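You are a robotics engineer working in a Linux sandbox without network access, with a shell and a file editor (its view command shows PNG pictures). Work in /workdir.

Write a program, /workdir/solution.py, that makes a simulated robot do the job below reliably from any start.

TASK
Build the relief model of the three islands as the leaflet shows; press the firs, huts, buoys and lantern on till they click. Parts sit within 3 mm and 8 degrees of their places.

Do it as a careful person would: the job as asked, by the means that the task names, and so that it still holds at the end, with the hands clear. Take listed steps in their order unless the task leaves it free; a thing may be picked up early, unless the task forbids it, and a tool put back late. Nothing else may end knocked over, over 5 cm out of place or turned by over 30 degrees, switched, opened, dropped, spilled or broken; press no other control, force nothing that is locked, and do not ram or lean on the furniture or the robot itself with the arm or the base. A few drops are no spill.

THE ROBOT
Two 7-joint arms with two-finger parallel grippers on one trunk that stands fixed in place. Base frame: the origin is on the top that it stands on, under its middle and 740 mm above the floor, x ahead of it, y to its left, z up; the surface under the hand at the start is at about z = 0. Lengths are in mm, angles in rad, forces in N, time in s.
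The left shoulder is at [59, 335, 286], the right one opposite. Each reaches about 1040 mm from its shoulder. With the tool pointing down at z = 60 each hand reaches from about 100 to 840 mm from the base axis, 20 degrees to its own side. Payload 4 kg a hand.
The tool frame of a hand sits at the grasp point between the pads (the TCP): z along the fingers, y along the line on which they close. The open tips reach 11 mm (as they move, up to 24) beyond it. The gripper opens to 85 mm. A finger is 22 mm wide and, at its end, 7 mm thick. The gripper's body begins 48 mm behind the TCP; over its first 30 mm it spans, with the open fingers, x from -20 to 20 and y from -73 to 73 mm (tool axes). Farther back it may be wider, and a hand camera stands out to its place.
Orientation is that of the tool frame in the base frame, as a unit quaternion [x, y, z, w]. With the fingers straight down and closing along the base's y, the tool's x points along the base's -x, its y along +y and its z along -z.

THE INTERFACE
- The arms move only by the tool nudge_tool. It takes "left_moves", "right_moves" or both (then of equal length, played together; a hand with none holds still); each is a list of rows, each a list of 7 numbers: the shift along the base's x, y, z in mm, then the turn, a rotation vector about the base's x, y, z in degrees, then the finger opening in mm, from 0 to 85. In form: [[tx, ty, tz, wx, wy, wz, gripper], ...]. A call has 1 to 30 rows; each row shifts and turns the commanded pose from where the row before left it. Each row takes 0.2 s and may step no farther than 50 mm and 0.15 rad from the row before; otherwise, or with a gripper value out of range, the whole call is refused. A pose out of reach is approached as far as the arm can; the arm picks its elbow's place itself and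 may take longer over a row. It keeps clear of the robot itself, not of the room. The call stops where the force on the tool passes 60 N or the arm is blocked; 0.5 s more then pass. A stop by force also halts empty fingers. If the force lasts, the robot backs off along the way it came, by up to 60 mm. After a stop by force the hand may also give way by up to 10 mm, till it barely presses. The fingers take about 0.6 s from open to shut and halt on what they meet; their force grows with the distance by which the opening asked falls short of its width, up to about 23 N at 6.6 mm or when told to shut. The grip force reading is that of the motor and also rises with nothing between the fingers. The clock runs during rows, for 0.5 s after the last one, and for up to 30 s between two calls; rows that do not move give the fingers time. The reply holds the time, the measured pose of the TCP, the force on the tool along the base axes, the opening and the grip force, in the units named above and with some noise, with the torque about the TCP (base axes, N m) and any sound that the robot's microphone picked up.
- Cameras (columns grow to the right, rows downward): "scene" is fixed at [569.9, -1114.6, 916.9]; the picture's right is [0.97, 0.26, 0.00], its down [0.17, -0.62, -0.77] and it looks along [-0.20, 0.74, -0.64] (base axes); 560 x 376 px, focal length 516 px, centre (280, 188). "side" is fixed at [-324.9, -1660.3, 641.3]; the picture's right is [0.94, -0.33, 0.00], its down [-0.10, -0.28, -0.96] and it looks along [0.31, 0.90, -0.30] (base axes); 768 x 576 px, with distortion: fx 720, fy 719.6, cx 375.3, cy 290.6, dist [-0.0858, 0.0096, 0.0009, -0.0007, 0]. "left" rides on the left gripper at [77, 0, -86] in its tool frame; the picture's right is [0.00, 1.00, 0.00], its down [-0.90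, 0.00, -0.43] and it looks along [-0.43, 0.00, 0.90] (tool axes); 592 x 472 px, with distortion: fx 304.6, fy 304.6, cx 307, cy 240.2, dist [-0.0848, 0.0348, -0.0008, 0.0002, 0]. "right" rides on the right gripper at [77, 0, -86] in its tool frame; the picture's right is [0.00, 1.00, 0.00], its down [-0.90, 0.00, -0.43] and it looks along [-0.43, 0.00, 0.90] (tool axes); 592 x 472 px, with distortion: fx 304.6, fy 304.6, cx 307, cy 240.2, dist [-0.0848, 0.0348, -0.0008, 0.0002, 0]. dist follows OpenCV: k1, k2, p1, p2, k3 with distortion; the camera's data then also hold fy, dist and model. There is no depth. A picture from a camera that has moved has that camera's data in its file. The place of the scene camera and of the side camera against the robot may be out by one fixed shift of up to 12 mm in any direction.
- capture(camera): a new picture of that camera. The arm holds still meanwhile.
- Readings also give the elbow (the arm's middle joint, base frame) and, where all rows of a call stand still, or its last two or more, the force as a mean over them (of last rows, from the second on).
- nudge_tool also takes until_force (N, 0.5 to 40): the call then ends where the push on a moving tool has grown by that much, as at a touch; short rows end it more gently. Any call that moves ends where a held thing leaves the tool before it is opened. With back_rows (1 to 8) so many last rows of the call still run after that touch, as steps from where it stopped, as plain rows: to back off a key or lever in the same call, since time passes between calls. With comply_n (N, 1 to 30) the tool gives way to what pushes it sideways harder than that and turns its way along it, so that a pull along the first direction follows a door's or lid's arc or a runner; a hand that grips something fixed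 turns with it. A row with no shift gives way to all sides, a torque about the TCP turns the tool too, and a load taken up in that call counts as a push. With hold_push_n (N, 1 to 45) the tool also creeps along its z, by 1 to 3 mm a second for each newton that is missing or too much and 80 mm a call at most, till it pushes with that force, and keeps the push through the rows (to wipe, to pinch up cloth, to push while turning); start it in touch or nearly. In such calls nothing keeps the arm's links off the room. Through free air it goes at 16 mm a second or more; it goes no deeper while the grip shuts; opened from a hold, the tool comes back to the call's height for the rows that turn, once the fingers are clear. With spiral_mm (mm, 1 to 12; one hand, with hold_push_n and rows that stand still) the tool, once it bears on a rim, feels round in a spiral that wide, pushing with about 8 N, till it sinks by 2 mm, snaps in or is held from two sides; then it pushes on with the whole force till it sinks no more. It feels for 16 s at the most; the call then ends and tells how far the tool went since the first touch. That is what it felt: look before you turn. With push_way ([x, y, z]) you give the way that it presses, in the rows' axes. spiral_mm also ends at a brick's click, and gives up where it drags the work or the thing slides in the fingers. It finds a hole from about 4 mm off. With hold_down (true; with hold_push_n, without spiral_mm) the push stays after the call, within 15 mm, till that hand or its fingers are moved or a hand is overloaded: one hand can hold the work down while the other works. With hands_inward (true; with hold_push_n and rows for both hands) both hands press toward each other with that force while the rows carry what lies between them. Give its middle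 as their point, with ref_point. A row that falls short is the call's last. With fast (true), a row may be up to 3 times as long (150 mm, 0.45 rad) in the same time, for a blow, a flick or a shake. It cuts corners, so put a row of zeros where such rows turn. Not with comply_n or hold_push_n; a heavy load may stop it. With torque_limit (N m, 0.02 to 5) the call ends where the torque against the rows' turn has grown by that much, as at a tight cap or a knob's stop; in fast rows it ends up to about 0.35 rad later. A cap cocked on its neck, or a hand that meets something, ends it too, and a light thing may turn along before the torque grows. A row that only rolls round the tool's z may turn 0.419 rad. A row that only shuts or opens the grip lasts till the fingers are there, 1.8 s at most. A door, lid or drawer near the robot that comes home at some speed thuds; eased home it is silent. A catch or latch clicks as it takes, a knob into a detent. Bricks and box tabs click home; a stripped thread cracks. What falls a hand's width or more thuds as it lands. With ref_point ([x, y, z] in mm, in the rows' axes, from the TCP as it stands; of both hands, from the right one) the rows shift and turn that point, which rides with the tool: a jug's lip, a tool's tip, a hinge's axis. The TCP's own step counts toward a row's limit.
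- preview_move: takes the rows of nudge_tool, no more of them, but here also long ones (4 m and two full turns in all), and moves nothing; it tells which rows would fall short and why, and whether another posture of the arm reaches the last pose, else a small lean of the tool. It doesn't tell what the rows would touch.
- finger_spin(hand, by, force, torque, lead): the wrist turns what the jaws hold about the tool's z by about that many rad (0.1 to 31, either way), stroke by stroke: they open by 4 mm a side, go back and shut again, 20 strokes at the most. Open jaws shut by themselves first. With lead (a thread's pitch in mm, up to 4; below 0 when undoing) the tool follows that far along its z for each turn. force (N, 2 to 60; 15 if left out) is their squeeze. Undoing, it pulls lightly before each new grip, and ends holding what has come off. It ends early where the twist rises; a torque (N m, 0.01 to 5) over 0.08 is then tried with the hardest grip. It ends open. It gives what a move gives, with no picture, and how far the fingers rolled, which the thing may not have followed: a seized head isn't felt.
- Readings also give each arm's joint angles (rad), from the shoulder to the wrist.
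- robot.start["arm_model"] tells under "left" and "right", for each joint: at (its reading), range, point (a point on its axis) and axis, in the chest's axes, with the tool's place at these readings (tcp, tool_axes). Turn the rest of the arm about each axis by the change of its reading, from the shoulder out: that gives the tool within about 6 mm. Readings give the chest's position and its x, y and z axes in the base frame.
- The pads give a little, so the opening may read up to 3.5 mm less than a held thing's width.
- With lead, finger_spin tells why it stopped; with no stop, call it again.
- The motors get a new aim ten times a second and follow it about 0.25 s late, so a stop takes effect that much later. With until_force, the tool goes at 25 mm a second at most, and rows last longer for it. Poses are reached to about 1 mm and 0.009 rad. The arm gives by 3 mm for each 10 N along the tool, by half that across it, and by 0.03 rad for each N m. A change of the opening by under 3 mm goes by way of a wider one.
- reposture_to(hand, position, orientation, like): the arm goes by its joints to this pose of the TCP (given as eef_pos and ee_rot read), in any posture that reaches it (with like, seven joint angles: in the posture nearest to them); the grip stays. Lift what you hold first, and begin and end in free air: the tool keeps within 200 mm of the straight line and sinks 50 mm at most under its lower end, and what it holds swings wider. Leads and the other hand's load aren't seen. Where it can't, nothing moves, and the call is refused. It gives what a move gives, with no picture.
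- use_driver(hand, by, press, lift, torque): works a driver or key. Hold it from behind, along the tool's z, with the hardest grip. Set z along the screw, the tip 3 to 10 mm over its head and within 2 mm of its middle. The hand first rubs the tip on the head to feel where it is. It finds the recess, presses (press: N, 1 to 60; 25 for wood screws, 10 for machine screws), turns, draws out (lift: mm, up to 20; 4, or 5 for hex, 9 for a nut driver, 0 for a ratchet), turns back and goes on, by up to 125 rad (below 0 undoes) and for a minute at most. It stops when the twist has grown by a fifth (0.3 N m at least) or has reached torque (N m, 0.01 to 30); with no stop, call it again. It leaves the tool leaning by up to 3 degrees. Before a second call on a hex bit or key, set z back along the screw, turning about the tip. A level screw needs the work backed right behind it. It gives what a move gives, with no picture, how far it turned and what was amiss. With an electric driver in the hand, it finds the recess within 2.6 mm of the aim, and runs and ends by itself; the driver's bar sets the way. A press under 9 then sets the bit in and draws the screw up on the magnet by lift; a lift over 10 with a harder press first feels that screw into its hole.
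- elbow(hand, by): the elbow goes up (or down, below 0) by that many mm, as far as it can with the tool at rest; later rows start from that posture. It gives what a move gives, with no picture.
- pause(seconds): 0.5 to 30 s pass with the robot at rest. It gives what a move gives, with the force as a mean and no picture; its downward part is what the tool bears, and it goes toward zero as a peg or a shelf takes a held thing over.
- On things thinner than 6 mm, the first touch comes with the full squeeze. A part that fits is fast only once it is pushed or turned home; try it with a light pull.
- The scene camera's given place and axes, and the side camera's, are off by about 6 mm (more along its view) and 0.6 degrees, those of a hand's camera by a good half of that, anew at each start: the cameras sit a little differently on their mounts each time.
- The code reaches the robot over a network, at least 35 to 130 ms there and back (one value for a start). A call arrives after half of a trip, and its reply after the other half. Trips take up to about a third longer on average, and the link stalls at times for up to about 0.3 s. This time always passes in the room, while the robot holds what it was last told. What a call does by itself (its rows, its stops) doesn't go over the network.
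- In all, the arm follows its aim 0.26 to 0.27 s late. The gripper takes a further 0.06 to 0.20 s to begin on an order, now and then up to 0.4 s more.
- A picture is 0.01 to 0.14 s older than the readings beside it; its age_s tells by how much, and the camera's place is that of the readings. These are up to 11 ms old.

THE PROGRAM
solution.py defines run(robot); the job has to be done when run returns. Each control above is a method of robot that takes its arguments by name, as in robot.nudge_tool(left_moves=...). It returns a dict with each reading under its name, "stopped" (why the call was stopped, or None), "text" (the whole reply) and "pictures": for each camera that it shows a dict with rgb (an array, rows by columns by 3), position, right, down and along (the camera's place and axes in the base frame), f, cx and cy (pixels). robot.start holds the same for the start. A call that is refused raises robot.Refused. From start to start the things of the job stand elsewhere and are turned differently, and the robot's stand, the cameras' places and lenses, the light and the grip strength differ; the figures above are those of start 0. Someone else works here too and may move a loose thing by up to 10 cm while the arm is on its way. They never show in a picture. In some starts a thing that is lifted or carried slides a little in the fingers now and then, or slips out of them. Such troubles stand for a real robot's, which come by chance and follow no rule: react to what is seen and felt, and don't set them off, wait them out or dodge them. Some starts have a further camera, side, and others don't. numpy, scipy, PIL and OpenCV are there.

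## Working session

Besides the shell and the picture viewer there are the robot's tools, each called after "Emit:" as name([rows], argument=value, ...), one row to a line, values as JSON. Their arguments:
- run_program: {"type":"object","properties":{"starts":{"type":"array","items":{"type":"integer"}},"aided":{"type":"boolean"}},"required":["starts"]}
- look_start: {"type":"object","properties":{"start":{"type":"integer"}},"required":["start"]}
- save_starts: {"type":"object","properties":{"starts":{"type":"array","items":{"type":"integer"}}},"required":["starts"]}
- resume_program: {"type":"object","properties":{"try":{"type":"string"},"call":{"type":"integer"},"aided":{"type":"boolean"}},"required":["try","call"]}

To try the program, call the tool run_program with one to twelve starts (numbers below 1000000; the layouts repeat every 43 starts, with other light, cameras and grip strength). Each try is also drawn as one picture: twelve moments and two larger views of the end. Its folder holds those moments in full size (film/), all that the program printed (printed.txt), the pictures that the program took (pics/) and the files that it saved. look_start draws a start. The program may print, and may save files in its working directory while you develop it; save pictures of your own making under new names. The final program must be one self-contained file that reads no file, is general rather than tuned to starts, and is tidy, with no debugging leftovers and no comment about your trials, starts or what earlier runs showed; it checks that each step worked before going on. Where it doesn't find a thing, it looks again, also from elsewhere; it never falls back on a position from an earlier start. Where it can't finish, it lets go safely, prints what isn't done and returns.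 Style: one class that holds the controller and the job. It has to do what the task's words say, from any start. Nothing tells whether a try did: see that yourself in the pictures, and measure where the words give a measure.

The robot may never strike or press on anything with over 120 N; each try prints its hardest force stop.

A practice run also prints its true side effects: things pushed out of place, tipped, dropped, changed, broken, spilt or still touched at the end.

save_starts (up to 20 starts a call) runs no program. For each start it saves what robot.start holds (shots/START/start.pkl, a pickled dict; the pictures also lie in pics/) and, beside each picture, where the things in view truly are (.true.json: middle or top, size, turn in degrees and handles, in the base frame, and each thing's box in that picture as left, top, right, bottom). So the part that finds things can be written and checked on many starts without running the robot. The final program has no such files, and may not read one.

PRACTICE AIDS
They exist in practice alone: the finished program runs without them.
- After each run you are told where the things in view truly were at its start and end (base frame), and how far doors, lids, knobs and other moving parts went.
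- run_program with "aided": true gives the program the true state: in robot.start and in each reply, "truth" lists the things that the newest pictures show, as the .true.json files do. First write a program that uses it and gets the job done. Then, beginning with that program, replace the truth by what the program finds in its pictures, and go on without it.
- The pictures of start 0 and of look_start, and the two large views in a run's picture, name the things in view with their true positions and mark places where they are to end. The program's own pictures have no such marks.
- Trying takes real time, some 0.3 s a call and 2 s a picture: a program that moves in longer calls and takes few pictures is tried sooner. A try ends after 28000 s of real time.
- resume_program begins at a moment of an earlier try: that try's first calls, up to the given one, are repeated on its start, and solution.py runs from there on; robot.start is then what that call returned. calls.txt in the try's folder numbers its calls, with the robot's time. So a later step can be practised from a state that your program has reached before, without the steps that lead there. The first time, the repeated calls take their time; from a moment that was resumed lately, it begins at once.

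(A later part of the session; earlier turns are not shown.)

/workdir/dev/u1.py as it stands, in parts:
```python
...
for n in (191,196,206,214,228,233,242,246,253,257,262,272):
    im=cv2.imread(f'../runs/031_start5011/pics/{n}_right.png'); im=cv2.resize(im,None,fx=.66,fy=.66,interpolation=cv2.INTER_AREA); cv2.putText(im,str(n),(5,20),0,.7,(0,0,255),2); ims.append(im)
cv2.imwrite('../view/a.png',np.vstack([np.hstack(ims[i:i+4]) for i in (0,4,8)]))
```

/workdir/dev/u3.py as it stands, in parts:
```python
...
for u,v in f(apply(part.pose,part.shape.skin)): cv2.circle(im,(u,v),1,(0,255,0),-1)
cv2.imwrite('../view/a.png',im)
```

Emit:
run_program(starts=[5007,5012,5013,5014,5015,5016,5017,5018,5019,5020,5021,5022])

```text
start 5007: the program ran to its end; ended at 965 s after 481 calls; force stops 0; side effects: none; picture: runs/035_start5007/film.png
truly, at the start (base frame, mm): blue sea board middle [258.0, -513.0, 52.0], turned -165.0 degrees; long sand layer middle [139.0, -845.0, 6.0], turned -173.0 degrees; long meadow layer middle [466.0, -570.0, 6.0], turned -98.0 degrees; long forest layer middle [322.0, -260.0, 6.0], turned -64.0 degrees; long hilltop layer middle [191.0, -277.0, 6.0], turned -165.0 degrees; round sand layer middle [66.0, -157.0, 6.0], turned -43.0 degrees; round meadow layer middle [228.0, -985.0, 6.0], turned 151.0 degrees; round rock layer middle [465.0, -755.0, 6.0], turned -54.0 degrees; oval sand layer middle [472.0, -370.0, 6.0], turned -101.0 degrees; oval meadow layer middle [478.0, -893.0, 6.0], turned 137.0 degrees; lighthouse tower middle [114.0, -747.0, 22.0], turned -42.0 degrees; orange model boat middle [629.0, -234.0, 10.0], turned 5.0 degrees; purple model boat middle [458.0, -125.0, 10.0], turned -71.0 degrees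; model fir middle [207.0, -696.0, 19.0], turned 108.0 degrees; model fir middle [214.0, -348.0, 19.0], turned 177.0 degrees; model fir middle [377.0, -815.0, 19.0], turned -115.0 degrees
truly, at the end (base frame, mm): blue sea board middle [257.0, -514.0, 52.0], turned -164.0 degrees; long sand layer middle [306.0, -549.0, 24.0], turned -154.0 degrees; long meadow layer middle [305.0, -549.0, 35.0], turned -154.0 degrees; long forest layer middle [321.0, -542.0, 46.0], turned -154.0 degrees; long hilltop layer middle [322.0, -541.0, 57.0], turned -155.0 degrees; round sand layer middle [169.0, -526.0, 24.0], turned -102.0 degrees; round meadow layer middle [168.0, -527.0, 35.0], turned -103.0 degrees; round rock layer middle [168.0, -528.0, 46.0], turned -103.0 degrees; oval sand layer middle [309.0, -447.0, 24.0], turned -172.0 degrees; oval meadow layer middle [308.0, -448.0, 35.0], turned -172.0 degrees; lighthouse tower middle [167.0, -536.0, 73.0], turned -3.0 degrees; orange model boat middle [211.0, -459.0, 28.0], turned -152.0 degrees; purple model boat middle [182.0, -607.0, 28.0], turned 8.0 degrees; model fir middle [264.0, -569.0, 59.0], turned 153.0 degrees; model fir middle [305.0, -549.0, 82.0], turned -30.0 degrees; model fir middle [338.0, -534.0, 82.0], turned -151.0 degrees
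2 setbacks; The model is built. real 793 cpu 47

start 5012: the program ran to its end; ended at 1332 s after 594 calls; force stops 0; side effects: none; picture: runs/035_start5012/film.png
truly, at the start (base frame, mm): blue sea board middle [271.0, -170.0, 52.0], turned -86.0 degrees; long sand layer middle [93.0, -453.0, 6.0], turned -173.0 degrees; long meadow layer middle [446.0, -112.0, 6.0], turned -75.0 degrees; long forest layer middle [425.0, 292.0, 6.0], turned 47.0 degrees; long hilltop layer middle [374.0, 94.0, 6.0], turned -119.0 degrees; round sand layer middle [262.0, 191.0, 6.0], turned 91.0 degrees; round meadow layer middle [292.0, -425.0, 6.0], turned 76.0 degrees; round rock layer middle [465.0, -237.0, 6.0], turned 12.0 degrees; oval sand layer middle [459.0, 108.0, 6.0], turned -96.0 degrees; oval meadow layer middle [501.0, -492.0, 6.0], turned 125.0 degrees; lighthouse tower middle [103.0, -76.0, 22.0], turned 67.0 degrees; orange model boat middle [85.0, 211.0, 10.0], turned 125.0 degrees; purple model boat middle [156.0, 103.0, 10.0], turned 61.0 degrees; model fir middle [375.0, -583.0, 19.0], turned -24.0 degrees; model fir middle [364.0, 13.0, 19.0], turned -28.0 degrees; model fir middle [319.0, -535.0, 19.0], turned 129.0 degrees
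truly, at the end (base frame, mm): blue sea board middle [271.0, -169.0, 52.0], turned -86.0 degrees; long sand layer middle [315.0, -128.0, 24.0], turned -76.0 degrees; long meadow layer middle [315.0, -129.0, 35.0], turned -76.0 degrees; long forest layer middle [311.0, -112.0, 46.0], turned -76.0 degrees; long hilltop layer middle [310.0, -111.0, 57.0], turned -76.0 degrees; round sand layer middle [264.0, -258.0, 24.0], turned -24.0 degrees; round meadow layer middle [266.0, -259.0, 35.0], turned -24.0 degrees; round rock layer middle [267.0, -259.0, 46.0], turned -24.0 degrees; oval sand layer middle [216.0, -105.0, 24.0], turned -94.0 degrees; oval meadow layer middle [216.0, -106.0, 35.0], turned -94.0 degrees; lighthouse tower middle [275.0, -262.0, 73.0], turned 105.0 degrees; orange model boat middle [207.0, -203.0, 28.0], turned -74.0 degrees; purple model boat middle [348.0, -262.0, 28.0], turned 86.0 degrees; model fir middle [306.0, -94.0, 82.0], turned 168.0 degrees; model fir middle [315.0, -129.0, 82.0], turned 32.0 degrees; model fir middle [326.0, -174.0, 59.0], turned 7.0 degrees
5 setbacks; The model is built. real 962 cpu 77

start 5013: the program ran to its end; ended at 853 s after 411 calls; force stops 0; side effects: none; picture: runs/035_start5013/film.png
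truly, at the start (base frame, mm): blue sea board middle [338.0, -26.0, 52.0], turned -88.0 degrees; long sand layer middle [212.0, -425.0, 6.0], turned 162.0 degrees; long meadow layer middle [498.0, -15.0, 6.0], turned -91.0 degrees; long forest layer middle [458.0, 383.0, 6.0], turned 145.0 degrees; long hilltop layer middle [253.0, 413.0, 6.0], turned -12.0 degrees; round sand layer middle [118.0, 154.0, 6.0], turned -66.0 degrees; round meadow layer middle [119.0, -190.0, 6.0], turned 51.0 degrees; round rock layer middle [500.0, -309.0, 6.0], turned 20.0 degrees; oval sand layer middle [494.0, 143.0, 6.0], turned -84.0 degrees; oval meadow layer middle [507.0, -418.0, 6.0], turned -25.0 degrees; lighthouse tower middle [298.0, -244.0, 22.0], turned 34.0 degrees; orange model boat middle [411.0, 261.0, 10.0], turned -37.0 degrees; purple model boat middle [178.0, -81.0, 10.0], turned 156.0 degrees; model fir middle [382.0, -333.0, 19.0], turned 7.0 degrees; model fir middle [339.0, 158.0, 19.0], turned -130.0 degrees; model fir middle [342.0, -329.0, 19.0], turned 166.0 degrees
truly, at the end (base frame, mm): blue sea board middle [338.0, -27.0, 52.0], turned -88.0 degrees; long sand layer middle [384.0, 13.0, 24.0], turned -78.0 degrees; long meadow layer middle [384.0, 13.0, 35.0], turned -78.0 degrees; long forest layer middle [380.0, 29.0, 46.0], turned -78.0 degrees; long hilltop layer middle [380.0, 30.0, 57.0], turned -78.0 degrees; round sand layer middle [330.0, -115.0, 24.0], turned -26.0 degrees; round meadow layer middle [331.0, -116.0, 35.0], turned -26.0 degrees; round rock layer middle [332.0, -116.0, 46.0], turned -25.0 degrees; oval sand layer middle [286.0, 39.0, 24.0], turned -96.0 degrees; oval meadow layer middle [286.0, 38.0, 35.0], turned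 -96.0 degrees; lighthouse tower middle [340.0, -120.0, 73.0], turned -155.0 degrees; orange model boat middle [274.0, -59.0, 28.0], turned -76.0 degrees; purple model boat middle [413.0, -121.0, 28.0], turned 85.0 degrees; model fir middle [376.0, 47.0, 82.0], turned 165.0 degrees; model fir middle [384.0, 12.0, 82.0], turned -138.0 degrees; model fir middle [394.0, -33.0, 59.0], turned -105.0 degrees
0 setbacks; The model is built. real 718 cpu 32

start 5014: the program ran to its end; ended at 961 s after 466 calls; force stops 0; side effects: none; picture: runs/035_start5014/film.png
truly, at the start (base frame, mm): blue sea board middle [308.0, -323.0, 52.0], turned -90.0 degrees; long sand layer middle [147.0, -718.0, 6.0], turned 147.0 degrees; long meadow layer middle [480.0, -320.0, 6.0], turned -77.0 degrees; long forest layer middle [87.0, -186.0, 6.0], turned 104.0 degrees; long hilltop layer middle [381.0, -131.0, 6.0], turned 30.0 degrees; round sand layer middle [235.0, -81.0, 6.0], turned -94.0 degrees; round meadow layer middle [339.0, -550.0, 6.0], turned -117.0 degrees; round rock layer middle [207.0, -510.0, 6.0], turned -152.0 degrees; oval sand layer middle [485.0, -166.0, 6.0], turned -77.0 degrees; oval meadow layer middle [498.0, -463.0, 6.0], turned -79.0 degrees; lighthouse tower middle [441.0, -475.0, 22.0], turned 173.0 degrees; orange model boat middle [239.0, 15.0, 10.0], turned -34.0 degrees; purple model boat middle [363.0, 37.0, 10.0], turned -144.0 degrees; model fir middle [136.0, -493.0, 19.0], turned -136.0 degrees; model fir middle [73.0, 44.0, 19.0], turned -33.0 degrees; model fir middle [113.0, -393.0, 19.0], turned 46.0 degrees
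truly, at the end (base frame, mm): blue sea board middle [309.0, -324.0, 52.0], turned -90.0 degrees; long sand layer middle [356.0, -286.0, 24.0], turned -80.0 degrees; long meadow layer middle [356.0, -287.0, 35.0], turned -80.0 degrees; long forest layer middle [353.0, -270.0, 46.0], turned -80.0 degrees; long hilltop layer middle [352.0, -269.0, 57.0], turned -80.0 degrees; round sand layer middle [297.0, -412.0, 24.0], turned -28.0 degrees; round meadow layer middle [298.0, -412.0, 35.0], turned -28.0 degrees; round rock layer middle [299.0, -413.0, 46.0], turned -28.0 degrees; oval sand layer middle [258.0, -256.0, 24.0], turned -98.0 degrees; oval meadow layer middle [259.0, -257.0, 35.0], turned -98.0 degrees; lighthouse tower middle [307.0, -417.0, 73.0], turned -33.0 degrees; orange model boat middle [243.0, -353.0, 28.0], turned -78.0 degrees; purple model boat middle [379.0, -422.0, 28.0], turned 83.0 degrees; model fir middle [364.0, -332.0, 59.0], turned 24.0 degrees; model fir middle [349.0, -251.0, 82.0], turned 178.0 degrees; model fir middle [356.0, -287.0, 82.0], turned 2.0 degrees
1 setbacks; The model is built. real 780 cpu 35

start 5015: the program ran to its end; ended at 959 s after 443 calls; force stops 0; side effects: none; picture: runs/035_start5015/film.png
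truly, at the start (base frame, mm): blue sea board middle [337.0, -22.0, 52.0], turned -88.0 degrees; long sand layer middle [380.0, -452.0, 6.0], turned 5.0 degrees; long meadow layer middle [482.0, -24.0, 6.0], turned -88.0 degrees; long forest layer middle [147.0, 171.0, 6.0], turned 73.0 degrees; long hilltop layer middle [398.0, 198.0, 6.0], turned -29.0 degrees; round sand layer middle [230.0, 280.0, 6.0], turned -96.0 degrees; round meadow layer middle [316.0, -248.0, 6.0], turned -91.0 degrees; round rock layer middle [141.0, -36.0, 6.0], turned -125.0 degrees; oval sand layer middle [482.0, 140.0, 6.0], turned -94.0 degrees; oval meadow layer middle [231.0, -287.0, 6.0], turned 86.0 degrees; lighthouse tower middle [200.0, -167.0, 22.0], turned -125.0 degrees; orange model boat middle [326.0, 295.0, 10.0], turned 92.0 degrees; purple model boat middle [233.0, 167.0, 10.0], turned -64.0 degrees; model fir middle [134.0, -391.0, 19.0], turned -8.0 degrees; model fir middle [141.0, 367.0, 19.0], turned 109.0 degrees; model fir middle [388.0, -272.0, 19.0], turned -66.0 degrees
truly, at the end (base frame, mm): blue sea board middle [337.0, -22.0, 52.0], turned -88.0 degrees; long sand layer middle [383.0, 16.0, 24.0], turned -78.0 degrees; long meadow layer middle [382.0, 16.0, 35.0], turned -78.0 degrees; long forest layer middle [380.0, 33.0, 46.0], turned -79.0 degrees; long hilltop layer middle [379.0, 34.0, 57.0], turned -78.0 degrees; round sand layer middle [327.0, -111.0, 24.0], turned -26.0 degrees; round meadow layer middle [328.0, -111.0, 35.0], turned -26.0 degrees; round rock layer middle [329.0, -111.0, 46.0], turned -26.0 degrees; oval sand layer middle [285.0, 44.0, 24.0], turned -96.0 degrees; oval meadow layer middle [285.0, 43.0, 35.0], turned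 -97.0 degrees; lighthouse tower middle [337.0, -115.0, 73.0], turned -20.0 degrees; orange model boat middle [272.0, -53.0, 28.0], turned -77.0 degrees; purple model boat middle [410.0, -118.0, 28.0], turned 84.0 degrees; model fir middle [383.0, 16.0, 82.0], turned -99.0 degrees; model fir middle [375.0, 51.0, 82.0], turned -7.0 degrees; model fir middle [392.0, -29.0, 59.0], turned 7.0 degrees
1 setbacks; The model is built. real 762 cpu 36

start 5016: the program ran to its end; ended at 887 s after 417 calls; force stops 0; side effects: none; picture: runs/035_start5016/film.png
truly, at the start (base frame, mm): blue sea board middle [282.0, 30.0, 52.0], turned -90.0 degrees; long sand layer middle [190.0, -233.0, 6.0], turned -94.0 degrees; long meadow layer middle [429.0, 26.0, 6.0], turned -90.0 degrees; long forest layer middle [136.0, 22.0, 6.0], turned -105.0 degrees; long hilltop layer middle [209.0, 361.0, 6.0], turned 112.0 degrees; round sand layer middle [34.0, 144.0, 6.0], turned 52.0 degrees; round meadow layer middle [267.0, -225.0, 6.0], turned -91.0 degrees; round rock layer middle [357.0, -161.0, 6.0], turned 82.0 degrees; oval sand layer middle [370.0, 244.0, 6.0], turned -91.0 degrees; oval meadow layer middle [435.0, -169.0, 6.0], turned 72.0 degrees; lighthouse tower middle [302.0, -308.0, 22.0], turned -136.0 degrees; orange model boat middle [407.0, 400.0, 10.0], turned 63.0 degrees; purple model boat middle [197.0, 281.0, 10.0], turned 24.0 degrees; model fir middle [414.0, -347.0, 19.0], turned 79.0 degrees; model fir middle [116.0, 517.0, 19.0], turned -91.0 degrees; model fir middle [358.0, -298.0, 19.0], turned 149.0 degrees
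truly, at the end (base frame, mm): blue sea board middle [282.0, 30.0, 52.0], turned -90.0 degrees; long sand layer middle [329.0, 67.0, 24.0], turned -81.0 degrees; long meadow layer middle [329.0, 67.0, 35.0], turned -80.0 degrees; long forest layer middle [326.0, 84.0, 46.0], turned -80.0 degrees; long hilltop layer middle [326.0, 85.0, 57.0], turned -79.0 degrees; round sand layer middle [269.0, -59.0, 24.0], turned -28.0 degrees; round meadow layer middle [270.0, -59.0, 35.0], turned -28.0 degrees; round rock layer middle [272.0, -60.0, 46.0], turned -28.0 degrees; oval sand layer middle [232.0, 97.0, 24.0], turned -98.0 degrees; oval meadow layer middle [233.0, 97.0, 35.0], turned -98.0 degrees; lighthouse tower middle [280.0, -63.0, 73.0], turned 24.0 degrees; orange model boat middle [216.0, 0.0, 28.0], turned -78.0 degrees; purple model boat middle [352.0, -68.0, 28.0], turned 83.0 degrees; model fir middle [329.0, 67.0, 82.0], turned 178.0 degrees; model fir middle [323.0, 102.0, 82.0], turned 138.0 degrees; model fir middle [337.0, 21.0, 59.0], turned -136.0 degrees
0 setbacks; The model is built. real 737 cpu 35

start 5017: the program ran to its end; ended at 924 s after 440 calls; force stops 0; side effects: none; picture: runs/035_start5017/film.png
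truly, at the start (base frame, mm): blue sea board middle [315.0, -11.0, 52.0], turned -89.0 degrees; long sand layer middle [525.0, -366.0, 6.0], turned 57.0 degrees; long meadow layer middle [455.0, -24.0, 6.0], turned -90.0 degrees; long forest layer middle [143.0, 101.0, 6.0], turned 167.0 degrees; long hilltop layer middle [295.0, 280.0, 6.0], turned 47.0 degrees; round sand layer middle [179.0, 239.0, 6.0], turned -129.0 degrees; round meadow layer middle [378.0, -341.0, 6.0], turned 98.0 degrees; round rock layer middle [123.0, -60.0, 6.0], turned -34.0 degrees; oval sand layer middle [472.0, 139.0, 6.0], turned -103.0 degrees; oval meadow layer middle [392.0, -219.0, 6.0], turned -125.0 degrees; lighthouse tower middle [277.0, -393.0, 22.0], turned -150.0 degrees; orange model boat middle [302.0, 182.0, 10.0], turned 127.0 degrees; purple model boat middle [489.0, 419.0, 10.0], turned -79.0 degrees; model fir middle [280.0, -185.0, 19.0], turned 52.0 degrees; model fir middle [390.0, 211.0, 19.0], turned -38.0 degrees; model fir middle [142.0, -124.0, 19.0], turned -112.0 degrees
truly, at the end (base frame, mm): blue sea board middle [315.0, -11.0, 52.0], turned -89.0 degrees; long sand layer middle [362.0, 28.0, 24.0], turned -79.0 degrees; long meadow layer middle [362.0, 27.0, 35.0], turned -79.0 degrees; long forest layer middle [359.0, 45.0, 46.0], turned -79.0 degrees; long hilltop layer middle [358.0, 45.0, 57.0], turned -80.0 degrees; round sand layer middle [304.0, -99.0, 24.0], turned -27.0 degrees; round meadow layer middle [306.0, -99.0, 35.0], turned -27.0 degrees; round rock layer middle [307.0, -99.0, 46.0], turned -27.0 degrees; oval sand layer middle [264.0, 57.0, 24.0], turned -96.0 degrees; oval meadow layer middle [265.0, 56.0, 35.0], turned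 -97.0 degrees; lighthouse tower middle [315.0, -103.0, 73.0], turned 0.0 degrees; orange model boat middle [251.0, -41.0, 28.0], turned -77.0 degrees; purple model boat middle [387.0, -107.0, 28.0], turned 83.0 degrees; model fir middle [371.0, -18.0, 59.0], turned 76.0 degrees; model fir middle [362.0, 27.0, 82.0], turned -10.0 degrees; model fir middle [355.0, 63.0, 82.0], turned -92.0 degrees
1 setbacks; The model is built. real 705 cpu 34

start 5018: the program ran to its end; ended at 980 s after 462 calls; force stops 0; side effects: none; picture: runs/035_start5018/film.png
truly, at the start (base frame, mm): blue sea board middle [325.0, -311.0, 52.0], turned -90.0 degrees; long sand layer middle [96.0, -512.0, 6.0], turned 56.0 degrees; long meadow layer middle [469.0, -369.0, 6.0], turned -92.0 degrees; long forest layer middle [179.0, -105.0, 6.0], turned 110.0 degrees; long hilltop layer middle [388.0, -25.0, 6.0], turned 142.0 degrees; round sand layer middle [291.0, -101.0, 6.0], turned -83.0 degrees; round meadow layer middle [248.0, -796.0, 6.0], turned 131.0 degrees; round rock layer middle [420.0, -557.0, 6.0], turned 60.0 degrees; oval sand layer middle [482.0, -178.0, 6.0], turned -92.0 degrees; oval meadow layer middle [511.0, -632.0, 6.0], turned -91.0 degrees; lighthouse tower middle [240.0, -604.0, 22.0], turned -15.0 degrees; orange model boat middle [112.0, 4.0, 10.0], turned 157.0 degrees; purple model boat middle [544.0, -25.0, 10.0], turned -36.0 degrees; model fir middle [155.0, -374.0, 19.0], turned 127.0 degrees; model fir middle [467.0, -82.0, 19.0], turned -160.0 degrees; model fir middle [291.0, -522.0, 19.0], turned -155.0 degrees
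truly, at the end (base frame, mm): blue sea board middle [325.0, -311.0, 52.0], turned -90.0 degrees; long sand layer middle [372.0, -273.0, 24.0], turned -80.0 degrees; long meadow layer middle [373.0, -275.0, 35.0], turned -80.0 degrees; long forest layer middle [370.0, -258.0, 46.0], turned -80.0 degrees; long hilltop layer middle [369.0, -256.0, 57.0], turned -80.0 degrees; round sand layer middle [313.0, -399.0, 24.0], turned -28.0 degrees; round meadow layer middle [315.0, -400.0, 35.0], turned -28.0 degrees; round rock layer middle [316.0, -401.0, 46.0], turned -28.0 degrees; oval sand layer middle [275.0, -244.0, 24.0], turned -98.0 degrees; oval meadow layer middle [276.0, -245.0, 35.0], turned -98.0 degrees; lighthouse tower middle [323.0, -404.0, 73.0], turned 54.0 degrees; orange model boat middle [260.0, -341.0, 28.0], turned -78.0 degrees; purple model boat middle [396.0, -409.0, 28.0], turned 81.0 degrees; model fir middle [373.0, -274.0, 82.0], turned 59.0 degrees; model fir middle [366.0, -239.0, 82.0], turned 111.0 degrees; model fir middle [381.0, -320.0, 59.0], turned -104.0 degrees
2 setbacks; The model is built. real 748 cpu 37

start 5019: the program ran to its end; ended at 1003 s after 494 calls; force stops 0; side effects: none; picture: runs/035_start5019/film.png
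truly, at the start (base frame, mm): blue sea board middle [269.0, -52.0, 52.0], turned 3.0 degrees; long sand layer middle [234.0, -321.0, 6.0], turned -176.0 degrees; long meadow layer middle [499.0, -31.0, 6.0], turned -92.0 degrees; long forest layer middle [140.0, 137.0, 6.0], turned -24.0 degrees; long hilltop layer middle [243.0, 248.0, 6.0], turned -27.0 degrees; round sand layer middle [290.0, 352.0, 6.0], turned -169.0 degrees; round meadow layer middle [573.0, -315.0, 6.0], turned -80.0 degrees; round rock layer middle [401.0, -477.0, 6.0], turned -128.0 degrees; oval sand layer middle [473.0, 152.0, 6.0], turned -71.0 degrees; oval meadow layer middle [490.0, -187.0, 6.0], turned -73.0 degrees; lighthouse tower middle [371.0, -211.0, 22.0], turned 153.0 degrees; orange model boat middle [323.0, 254.0, 10.0], turned 73.0 degrees; purple model boat middle [52.0, 110.0, 10.0], turned -107.0 degrees; model fir middle [186.0, -187.0, 19.0], turned 21.0 degrees; model fir middle [229.0, 87.0, 19.0], turned -35.0 degrees; model fir middle [444.0, -283.0, 19.0], turned 57.0 degrees
truly, at the end (base frame, mm): blue sea board middle [273.0, -52.0, 52.0], turned 2.0 degrees; long sand layer middle [233.0, -6.0, 24.0], turned 12.0 degrees; long meadow layer middle [234.0, -6.0, 35.0], turned 12.0 degrees; long forest layer middle [217.0, -10.0, 46.0], turned 12.0 degrees; long hilltop layer middle [217.0, -10.0, 57.0], turned 12.0 degrees; round sand layer middle [361.0, -62.0, 24.0], turned 64.0 degrees; round meadow layer middle [362.0, -60.0, 35.0], turned 63.0 degrees; round rock layer middle [362.0, -59.0, 46.0], turned 64.0 degrees; oval sand layer middle [206.0, -104.0, 24.0], turned -6.0 degrees; oval meadow layer middle [207.0, -104.0, 35.0], turned -6.0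 degrees; lighthouse tower middle [366.0, -51.0, 73.0], turned 10.0 degrees; orange model boat middle [304.0, -117.0, 28.0], turned 14.0 degrees; purple model boat middle [368.0, 21.0, 28.0], turned 174.0 degrees; model fir middle [234.0, -6.0, 82.0], turned -42.0 degrees; model fir middle [279.0, 3.0, 59.0], turned -9.0 degrees; model fir middle [199.0, -13.0, 82.0], turned 62.0 degrees
2 setbacks; The model is built. real 787 cpu 40

start 5020: the program ran to its end; ended at 1116 s after 510 calls; force stops 0; side effects: none; picture: runs/035_start5020/film.png
truly, at the start (base frame, mm): blue sea board middle [332.0, -120.0, 52.0], turned -90.0 degrees; long sand layer middle [227.0, -380.0, 6.0], turned -85.0 degrees; long meadow layer middle [477.0, -126.0, 6.0], turned -90.0 degrees; long forest layer middle [379.0, 127.0, 6.0], turned 90.0 degrees; long hilltop layer middle [140.0, -51.0, 6.0], turned 29.0 degrees; round sand layer middle [483.0, 233.0, 6.0], turned 92.0 degrees; round meadow layer middle [339.0, -325.0, 6.0], turned -99.0 degrees; round rock layer middle [453.0, -492.0, 6.0], turned -116.0 degrees; oval sand layer middle [492.0, 63.0, 6.0], turned -97.0 degrees; oval meadow layer middle [464.0, -289.0, 6.0], turned -88.0 degrees; lighthouse tower middle [438.0, -394.0, 22.0], turned 122.0 degrees; orange model boat middle [241.0, 162.0, 10.0], turned 59.0 degrees; purple model boat middle [333.0, 285.0, 10.0], turned -146.0 degrees; model fir middle [91.0, -208.0, 19.0], turned -56.0 degrees; model fir middle [89.0, 125.0, 19.0], turned -50.0 degrees; model fir middle [344.0, -429.0, 19.0], turned 18.0 degrees
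truly, at the end (base frame, mm): blue sea board middle [331.0, -119.0, 52.0], turned -91.0 degrees; long sand layer middle [378.0, -82.0, 24.0], turned -80.0 degrees; long meadow layer middle [379.0, -83.0, 35.0], turned -81.0 degrees; long forest layer middle [376.0, -66.0, 46.0], turned -81.0 degrees; long hilltop layer middle [375.0, -65.0, 57.0], turned -81.0 degrees; round sand layer middle [318.0, -207.0, 24.0], turned -29.0 degrees; round meadow layer middle [319.0, -208.0, 35.0], turned -28.0 degrees; round rock layer middle [319.0, -208.0, 46.0], turned -28.0 degrees; oval sand layer middle [282.0, -51.0, 24.0], turned -98.0 degrees; oval meadow layer middle [282.0, -52.0, 35.0], turned -98.0 degrees; lighthouse tower middle [327.0, -212.0, 73.0], turned -37.0 degrees; orange model boat middle [265.0, -148.0, 28.0], turned -79.0 degrees; purple model boat middle [400.0, -218.0, 28.0], turned 82.0 degrees; model fir middle [378.0, -83.0, 82.0], turned 89.0 degrees; model fir middle [372.0, -47.0, 82.0], turned -180.0 degrees; model fir middle [386.0, -128.0, 59.0], turned 102.0 degrees
5 setbacks; The model is built. real 835 cpu 59

start 5021: the program ran to its end; ended at 904 s after 418 calls; force stops 0; side effects: none; picture: runs/035_start5021/film.png
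truly, at the start (base frame, mm): blue sea board middle [334.0, 85.0, 52.0], turned -90.0 degrees; long sand layer middle [260.0, -310.0, 6.0], turned 175.0 degrees; long meadow layer middle [484.0, 84.0, 6.0], turned -86.0 degrees; long forest layer middle [468.0, 368.0, 6.0], turned -176.0 degrees; long hilltop layer middle [492.0, 465.0, 6.0], turned -173.0 degrees; round sand layer middle [209.0, 359.0, 6.0], turned 78.0 degrees; round meadow layer middle [331.0, -206.0, 6.0], turned -56.0 degrees; round rock layer middle [140.0, -185.0, 6.0], turned 161.0 degrees; oval sand layer middle [484.0, 240.0, 6.0], turned -91.0 degrees; oval meadow layer middle [470.0, -69.0, 6.0], turned -100.0 degrees; lighthouse tower middle [302.0, -102.0, 22.0], turned -71.0 degrees; orange model boat middle [365.0, 388.0, 10.0], turned -4.0 degrees; purple model boat middle [353.0, 447.0, 10.0], turned 138.0 degrees; model fir middle [82.0, 14.0, 19.0], turned 149.0 degrees; model fir middle [140.0, 244.0, 19.0], turned 159.0 degrees; model fir middle [449.0, -170.0, 19.0], turned 167.0 degrees
truly, at the end (base frame, mm): blue sea board middle [333.0, 85.0, 52.0], turned -90.0 degrees; long sand layer middle [381.0, 123.0, 24.0], turned -80.0 degrees; long meadow layer middle [380.0, 122.0, 35.0], turned -80.0 degrees; long forest layer middle [378.0, 139.0, 46.0], turned -80.0 degrees; long hilltop layer middle [377.0, 140.0, 57.0], turned -80.0 degrees; round sand layer middle [321.0, -3.0, 24.0], turned -28.0 degrees; round meadow layer middle [322.0, -3.0, 35.0], turned -28.0 degrees; round rock layer middle [323.0, -4.0, 46.0], turned -27.0 degrees; oval sand layer middle [284.0, 153.0, 24.0], turned -98.0 degrees; oval meadow layer middle [284.0, 152.0, 35.0], turned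 -98.0 degrees; lighthouse tower middle [331.0, -8.0, 73.0], turned -19.0 degrees; orange model boat middle [268.0, 56.0, 28.0], turned -79.0 degrees; purple model boat middle [404.0, -13.0, 28.0], turned 82.0 degrees; model fir middle [374.0, 157.0, 82.0], turned -159.0 degrees; model fir middle [381.0, 122.0, 82.0], turned 42.0 degrees; model fir middle [389.0, 77.0, 59.0], turned -98.0 degrees
1 setbacks; The model is built. real 711 cpu 33

start 5022: the program ran to its end; ended at 924 s after 424 calls; force stops 0; side effects: none; picture: runs/035_start5022/film.png
truly, at the start (base frame, mm): blue sea board middle [332.0, -420.0, 52.0], turned -90.0 degrees; long sand layer middle [118.0, -548.0, 6.0], turned 49.0 degrees; long meadow layer middle [489.0, -421.0, 6.0], turned -93.0 degrees; long forest layer middle [423.0, -188.0, 6.0], turned -88.0 degrees; long hilltop layer middle [529.0, -94.0, 6.0], turned -21.0 degrees; round sand layer middle [222.0, -117.0, 6.0], turned 32.0 degrees; round meadow layer middle [149.0, -837.0, 6.0], turned 27.0 degrees; round rock layer middle [302.0, -771.0, 6.0], turned 174.0 degrees; oval sand layer middle [501.0, -235.0, 6.0], turned -91.0 degrees; oval meadow layer middle [476.0, -650.0, 6.0], turned -109.0 degrees; lighthouse tower middle [271.0, -830.0, 22.0], turned -34.0 degrees; orange model boat middle [297.0, -35.0, 10.0], turned -9.0 degrees; purple model boat middle [140.0, -293.0, 10.0], turned 103.0 degrees; model fir middle [483.0, -740.0, 19.0], turned -137.0 degrees; model fir middle [129.0, -387.0, 19.0], turned -149.0 degrees; model fir middle [491.0, -803.0, 19.0], turned -169.0 degrees
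truly, at the end (base frame, mm): blue sea board middle [332.0, -419.0, 52.0], turned -90.0 degrees; long sand layer middle [379.0, -382.0, 24.0], turned -80.0 degrees; long meadow layer middle [379.0, -382.0, 35.0], turned -80.0 degrees; long forest layer middle [376.0, -365.0, 46.0], turned -80.0 degrees; long hilltop layer middle [376.0, -365.0, 57.0], turned -80.0 degrees; round sand layer middle [320.0, -508.0, 24.0], turned -29.0 degrees; round meadow layer middle [321.0, -508.0, 35.0], turned -28.0 degrees; round rock layer middle [322.0, -508.0, 46.0], turned -28.0 degrees; oval sand layer middle [282.0, -352.0, 24.0], turned -98.0 degrees; oval meadow layer middle [282.0, -352.0, 35.0], turned -98.0 degrees; lighthouse tower middle [329.0, -512.0, 73.0], turned -172.0 degrees; orange model boat middle [267.0, -448.0, 28.0], turned -78.0 degrees; purple model boat middle [402.0, -518.0, 28.0], turned 82.0 degrees; model fir middle [379.0, -382.0, 82.0], turned 107.0 degrees; model fir middle [387.0, -428.0, 59.0], turned 2.0 degrees; model fir middle [373.0, -347.0, 82.0], turned -132.0 degrees
0 setbacks; The model is built. real 707 cpu 35
```

```bash
cd /workdir; for d in runs/035_*; do echo "== $d"; grep -h "Setback" $d/trace.txt; done; ls runs/035_start5012/film; python3 -c "
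from PIL import Image; print(Image.open('runs/035_start5012/film.png').size)
import glob
for f in sorted(glob.glob('runs/035_start5012/film/*'))[-3:]: print(f,Image.open(f).size)"
```

```text
== runs/035_start5007
Setback: the left camera could not be calibrated. 130.0 60
Setback: the oval meadow left the fingers. 268.7 119
== runs/035_start5012
Setback: the tower left the fingers. 486.0 221
Setback: the fir left the fingers. 753.4 338
Setback: the fir left the fingers. 806.4 356
Setback: the hut left the fingers. 997.2 439
Setback: the hut left the fingers. 1048.0 458
== runs/035_start5013
== runs/035_start5014
Setback: the orange boat left the fingers. 908.4 438
== runs/035_start5015
Setback: the fingers did not close on the lantern. 467.1 219
== runs/035_start5016
== runs/035_start5017
Setback: the fingers did not close on the long hilltop. 436.5 194
== runs/035_start5018
Setback: the fingers did not close on the long sand. 72.0 34
Setback: the round meadow left the fingers. 356.6 159
== runs/035_start5019
Setback: the fir is not where it was seen. 631.9 306
Setback: the red buoy cannot be put on with this grip. 825.3 408
== runs/035_start5020
Setback: the long sand left the fingers. 80.1 32
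Setback: the long meadow left the fingers. 221.1 97
Setback: the oval meadow left the fingers. 320.0 139
Setback: the fingers did not close on the oval meadow. 384.1 163
Setback: the purple boat left the fingers. 1027.6 464
== runs/035_start5021
Setback: the fingers did not close on the lantern. 459.0 209
== runs/035_start5022
00_0s.png
01_45s.png
02_94s.png
03_139s.png
04_214s.png
05_297s.png
06_465s.png
07_643s.png
08_799s.png
09_944s.png
10_1173s.png
11_1332s.png
(1280, 1000)
runs/035_start5012/film/09_944s.png (640, 400)
runs/035_start5012/film/10_1173s.png (640, 400)
runs/035_start5012/film/11_1332s.png (640, 400)
```

```bash
cd /workdir/dev; cat > ends.py <<'E'
"""ends.py PREFIX: the last hand picture of each try"""
import sys,glob,cv2,numpy as np,re
ims=[]
for d in sorted(glob.glob('../runs/'+sys.argv[1]+'_*')):
    f=sorted(glob.glob(d+'/pics/*.png'),key=lambda p:int(p.split('/')[-1].split('_')[0]))[-int(sys.argv[2]) if len(sys.argv)>2 else -1]
    im=cv2.imread(f)[:400,46:546]; cv2.putText(im,d.split('start')[-1],(5,20),0,.7,(0,0,255),2); ims.append(im)
while len(ims)%4: ims.append(ims[0]*0)
cv2.imwrite('../view/a.png',np.vstack([np.hstack(ims[i:i+4]) for i in range(0,len(ims),4)]))
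E
python3 ends.py 035; grep -n -B12 -A6 "cannot be put on" ../runs/035_start5019/trace.txt | cut -c1-170; grep -n -B3 -A3 "could not be calib" ../runs/035_start5007/trace.txt| cut -c1-170
```

```text
196-    board 0.81 0.18 [-0.7  0.6] -0.03
197-    feel [ 0.8 -0.3  0.3] [ 1.7 -0.  -1. ] (np.False_, np.False_, False) [ 0.3 -0.2 -1.9]
198-    low 0.01 [ 0.7 -0.6] [ 0.2 -0.9  0.6] heard: snap
199-    board 0.82 0.24 [0. 0.] -0.03
200-    seen 0.90 1.00 [ 0.2 -0.   0.8]
201-    STEP red buoy 795.20 395
202-    confirm 0.91 1.00 [-0.1  0.3 -0. ] 0.82
203-    plan right seat 3.59 [ 0.   0.  26.5] 0.00 0.00 [ 473.6 -375.9   12.3] 0.95
204-    pick [ 0.1  0.1 -0.6] -0.30
205-    grip 0.31 [-0.8 -0.2 -0. ] 0.87 [-3.3 -0.4 -4. ] 1.01 -0.70
206-    SLID
207-    board 0.82 0.20 [ 0.5 -0.6] -0.20
208:Setback: the red buoy cannot be put on with this grip. 825.3 408
209-    put down 3.12 [ 345.  -215.     4.4] 0.00 1.06
210-    confirm 0.90 1.00 [-3.2  2.5 -0. ] 0.50
211-    plan left seat 4.60 [ 0.   0.  26.5] 0.00 0.00 [ 341.8 -212.5   12.3] 0.95
212-    pick [-0.2  0.1 -0.5] -0.10
213-    grip 0.82 [-0.3  0.3  0. ] 0.82 [-0.7  0.2  0.8] 0.76 0.00
214-    board 0.90 0.26 [-0.  -0.2] 0.23
19-    board 0.86 0.36 [-0.3  0.1] -0.00
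20-    seen 0.88 1.00 [ 0.5  0.7 -1. ]
21-    STEP round sand 130.00 60
22:Setback: the left camera could not be calibrated. 130.0 60
23-    confirm 0.72 1.00 [ 0.1 -0.1 -0. ] 0.79
24-    plan right relay 6.09 [ 4.  -0.4 24.6] 22.00 22.00 [  65.4 -156.9    5.5] 0.95
25-    pick [-0.4 -0.1  0.2] -0.60
```

View /workdir/view/a.png

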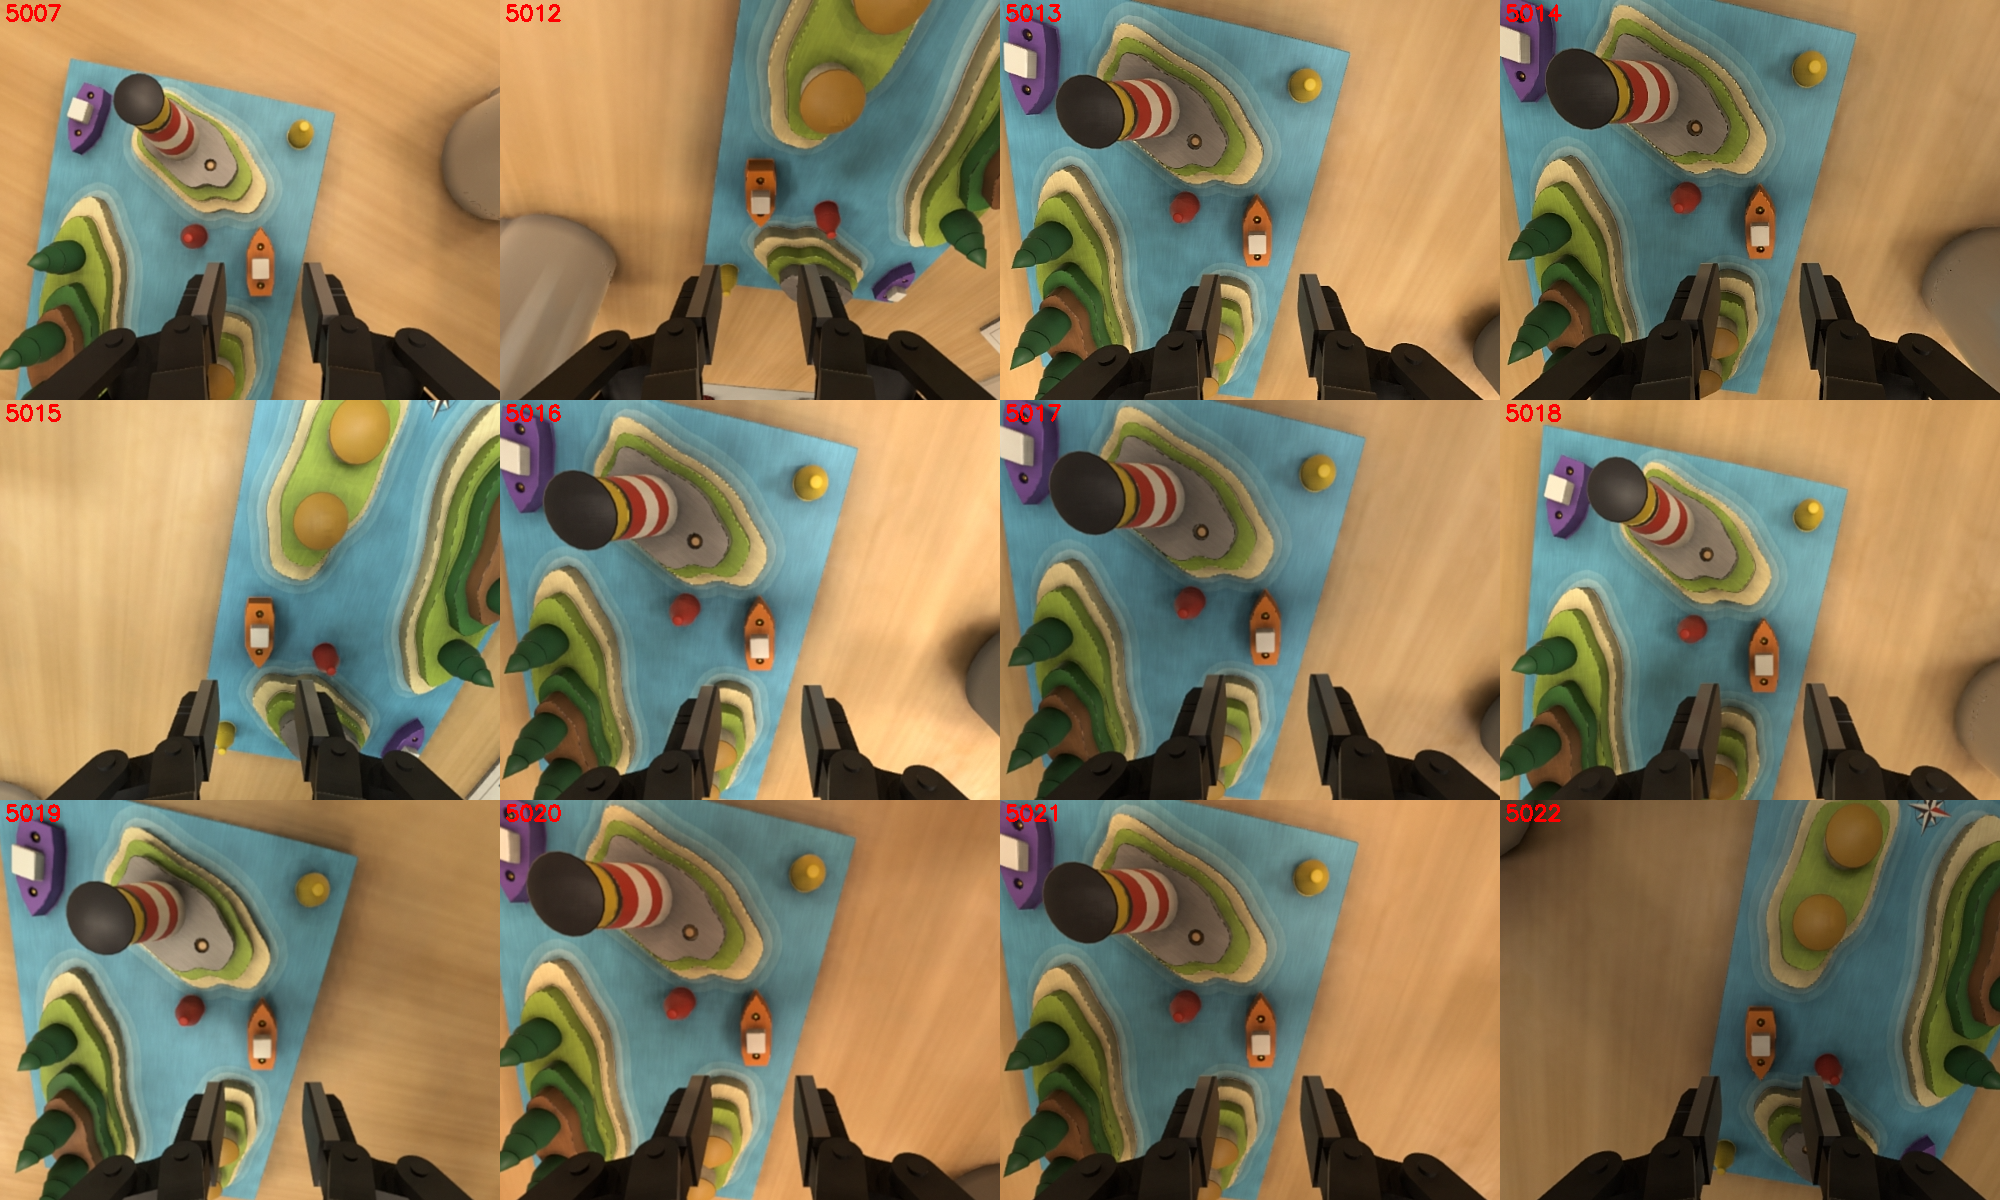

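```bash
cd /workdir/dev; cat > audit.py <<'E'
import sys,glob,re
for d in sorted(glob.glob('../runs/'+sys.argv[1]+'_*')):
    t=open(d+'/trace.txt').read(); out=[]
    for blk in t.split('STEP ')[1:]:
        kind=re.match(r'[a-z ]+',blk).group().strip()
        if kind in('lantern','fir','hut','yellow buoy','red buoy') and not blk.rfind('snap')>blk.rfind('pop'): out.append('NOSNAP '+kind)
        if 'pop' in blk: out.append('POP '+kind)
        g=len(re.findall(r'\n +grip ',blk)); p=len(re.findall(r' seat ',blk))
        if g>p: out.append(f'{kind} looks {g}/{p}')
        if ' press ' in blk: out.append('press '+kind)
        n=len(re.findall(r'\n +low ',blk))
        if n>3: out.append(f'{kind} low×{n}')
    print(d[8:],out)
E
python3 audit.py 035
```

```text
035_start5007 ['long hilltop looks 3/1', 'long hilltop low×5']
035_start5012 []
035_start5013 []
035_start5014 ['long forest looks 2/1', 'long forest low×5']
035_start5015 ['fir looks 2/1']
035_start5016 []
035_start5017 []
035_start5018 []
035_start5019 ['round meadow low×12']
035_start5020 []
035_start5021 []
035_start5022 ['yellow buoy looks 2/1']
```

```bash
cd /workdir/runs; s(){ awk "/STEP $2/{f=1;next} /STEP/{f=0} f" $1/trace.txt | cut -c1-130 | sed 's/np\.//g'; echo; }; s 035_start5007 "long hilltop"; s 035_start5019 "round meadow"; s 035_start5014 "long forest"
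```

```text
    confirm 0.79 1.00 [ 1.3  1.1 -0. ] 0.79
    plan right seat 5.95 [ 0.2  0.8 28.1] 30.00 30.00 [ 190.1 -277.     5.5] 0.95
    pick [-1.9 -0.3  1. ] -1.75
    grip 0.71 [-0.8 -0.4  0.5] 0.89 [-2.  -0.6  2.7] 1.27 0.00
    SLID
    board 0.83 0.23 [1.  1.2] -0.06
    feel [-0.4  0.5  4.8] [-5.9  5.5  1. ] (False_, False_, True) [ 0.1  0.  -0.1]
    low 18.81 [-0.5  0.6] [ 1.  -0.4 -0.2] 
    feel [-0.3  0.4  5. ] [-2.8  1.8  0. ] (False_, False_, True) [ 0.1 -0.2  0. ]
    low 18.81 [ 0.2 -0.9] [-0.3 -0.8  0.4] 
    grip 0.78 [ 0.3 -0.1 -0.2] 0.90 [-0.1 -0.1  0.2] 0.96 0.00
    board 0.86 0.23 [ 0.2 -0. ] -0.00
    feel [-0.7  0.5  5.2] [ 0.8 -3.5 -4.1] (False_, False_, True) [ 0.   0.  -0.1]
    low 18.94 [-0.2  0.5] [ 0.3  0.3 -0.1] 
    feel [-0.5  0.7  5.6] [-3.7 -0.7 -0. ] (False_, False_, True) [ 0.  -0.1 -0.1]
    low 18.94 [-0.2  0.5] [-0.3  1.2  0.1] 
    grip 0.74 [ 0.1 -0.  -0.1] 0.88 [-0.4  0.1  0.4] 1.05 0.00
    SLID
    board 0.86 0.24 [-0.6  0.1] 0.03
    feel [-1.9 -2.5  3. ] [-4.   1.1  4.7] (False_, False_, True) [-0.4 -0.2 -1.3]
    low -0.41 [-1.  -0.9] [-1.8 -0.8 -0.4] 
    board 0.91 0.24 [-0.1 -0.3] -0.01
    seen 0.62 1.00 [-0.   0.   0.3]

    confirm 0.84 1.00 [ 1.8  1.5 -0. ] 0.75
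    plan right seat 9.46 [12.7 -0.5 26.2] 22.00 22.00 [ 573.6 -315.1    5.5] 0.95
    pick [-0.4  0.3  0.4] -0.44
    grip 0.72 [-0.7 -0.6  0.4] 0.77 [-1.1 -0.6  0.8] 0.33 0.00
    board 0.78 0.27 [-0.5  0.1] -0.10
    feel [-0.2 -0.  -0.2] [0.1 0.5 2. ] (False_, False_, False) [-0.3 -0.2 -1.5]
    low 54.55 [-1.   0.8] [-0.9  0.5 -2.1] 
    feel [-3.4  0.4  1.1] [ -3.7 -12.4  -1.9] (True_, True_, False) [0.1 0.1 0.3]
    low 55.45 [-1.5  1. ] [-1.   0.8  0. ] 
    feel [-2.   1.6  3.6] [-10.3 -10.6   0.1] (True_, True_, False) [ 0.   0.  -0.3]
    low 59.65 [-5.5  4.5] [-0.4  0.1  0.8] 
    feel [-0.8 -0.6  4.8] [ 7.3  6.9 -0. ] (True_, True_, False) [0.  0.1 0. ]
    low 59.85 [-5.3  4.2] [-0.9  1.5  0. ] 
    feel [-1.1 -0.4  4.4] [ 2.8 -0.8 -0. ] (True_, True_, False) [0. 0. 0.]
    low 59.85 [-5.3  4.2] [-0.1  0.5  0.5] 
    feel [1.8 0.4 4.2] [-3.9  2.6  0. ] (True_, True_, False) [-0.1  0.   0. ]
    low 59.85 [-5.2  4.3] [0.4 0.7 0.1] 
    feel [-0.6 -0.8  4.6] [ 1.7 -1.7 -4.1] (True_, True_, False) [0. 0. 0.]
    low 59.85 [-5.2  4.3] [0.2 0.4 0.2] 
    feel [ 1.2 -0.1  4.2] [-3.8  6.1  2. ] (True_, True_, False) [-0.1  0.   0. ]
    low 59.85 [-5.1  4.4] [ 0.9 -0.6  0.7] 
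    feel [-1.2  0.4  4.5] [-2.8 -3.9 -0.9] (True_, True_, False) [0. 0. 0.]
    low 59.85 [-5.1  4.4] [ 1.  -0.4  1. ] 
    feel [-0.3 -0.7  4.7] [ 2.6 -1.2 -4.1] (True_, True_, False) [0. 0. 0.]
    low 59.85 [-5.1  4.4] [0.2 0.3 0.6] 
    feel [-0.7 -0.7  4.7] [-2.5 -1.9 -1.1] (True_, True_, False) [0. 0. 0.]
    low 59.85 [-5.1  4.4] [1.5 0.4 0.9] 
    feel [1.2 0.5 4.3] [-2.9  1.  -2. ] (True_, True_, False) [0. 0. 0.]
    low 59.65 [-5.   4.3] [0.9 0.3 0.3] 
    board 0.85 0.30 [ 3.3 -0.4] -0.72
    seen 0.79 1.00 [ 0.1  0.2 -0.2]

    confirm 0.70 1.00 [ 1.7  0.1 -0. ] 0.69
    plan right seat 3.42 [ 5.4  0.4 27.3] 22.00 22.00 [  87.5 -185.8    5.5] 0.95
    pick [ 0.5  0.1 -0.2] -1.42
    grip 0.35 [-2.1  0.9  0.8] 0.81 [-1.3  0.6  2.1] 4.34 0.00
    SLID
    board 0.90 0.21 [ 0.1 -0.7] -0.05
    feel [-0.5 -0.4  4.7] [ 3.8  1.6 -1.6] (False_, False_, True) [ 0.1  0.  -0.1]
    low 30.42 [-0.3 -0.3] [ 0.3 -0.7  0.6] 
    feel [-0.3 -0.4  5.1] [ 6.4 -0.8  4.7] (False_, False_, True) [ 0.   0.  -0.2]
    low 30.22 [-0.1 -0.3] [ 0.6 -0.2  0.8] 
    grip 0.44 [-1.8  0.6  0.9] 0.79 [-0.2  0.   0.4] 3.06 0.00
    SLID
    board 0.90 0.20 [0.1 0. ] 0.00
    feel [-1.2  2.   4.7] [-11.6  -4.4   0.1] (False_, False_, True) [ 0.3  0.2 -0.2]
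    low 29.31 [-0.3  0.9] [0.5 0.1 0.7] 
    feel [-0.4  2.8  2.6] [-2.3  0.3  0.2] (False_, False_, True) [-0.1  0.8 -1.4]
    low 28.01 [-0.1  1.5] [-1.5  0.9 -0.2] 
    feel [-0.3  3.7  4.1] [-1.1 -2.6  0.5] (False_, False_, True) [-0.3  0.1 -0.5]
    low -1.29 [-0.4  2. ] [0.3 0.7 0.2] 
    board 0.93 0.22 [ 0.1 -0.4] -0.08
    seen 0.67 1.00 [-0.1 -0.1 -0.7]
```

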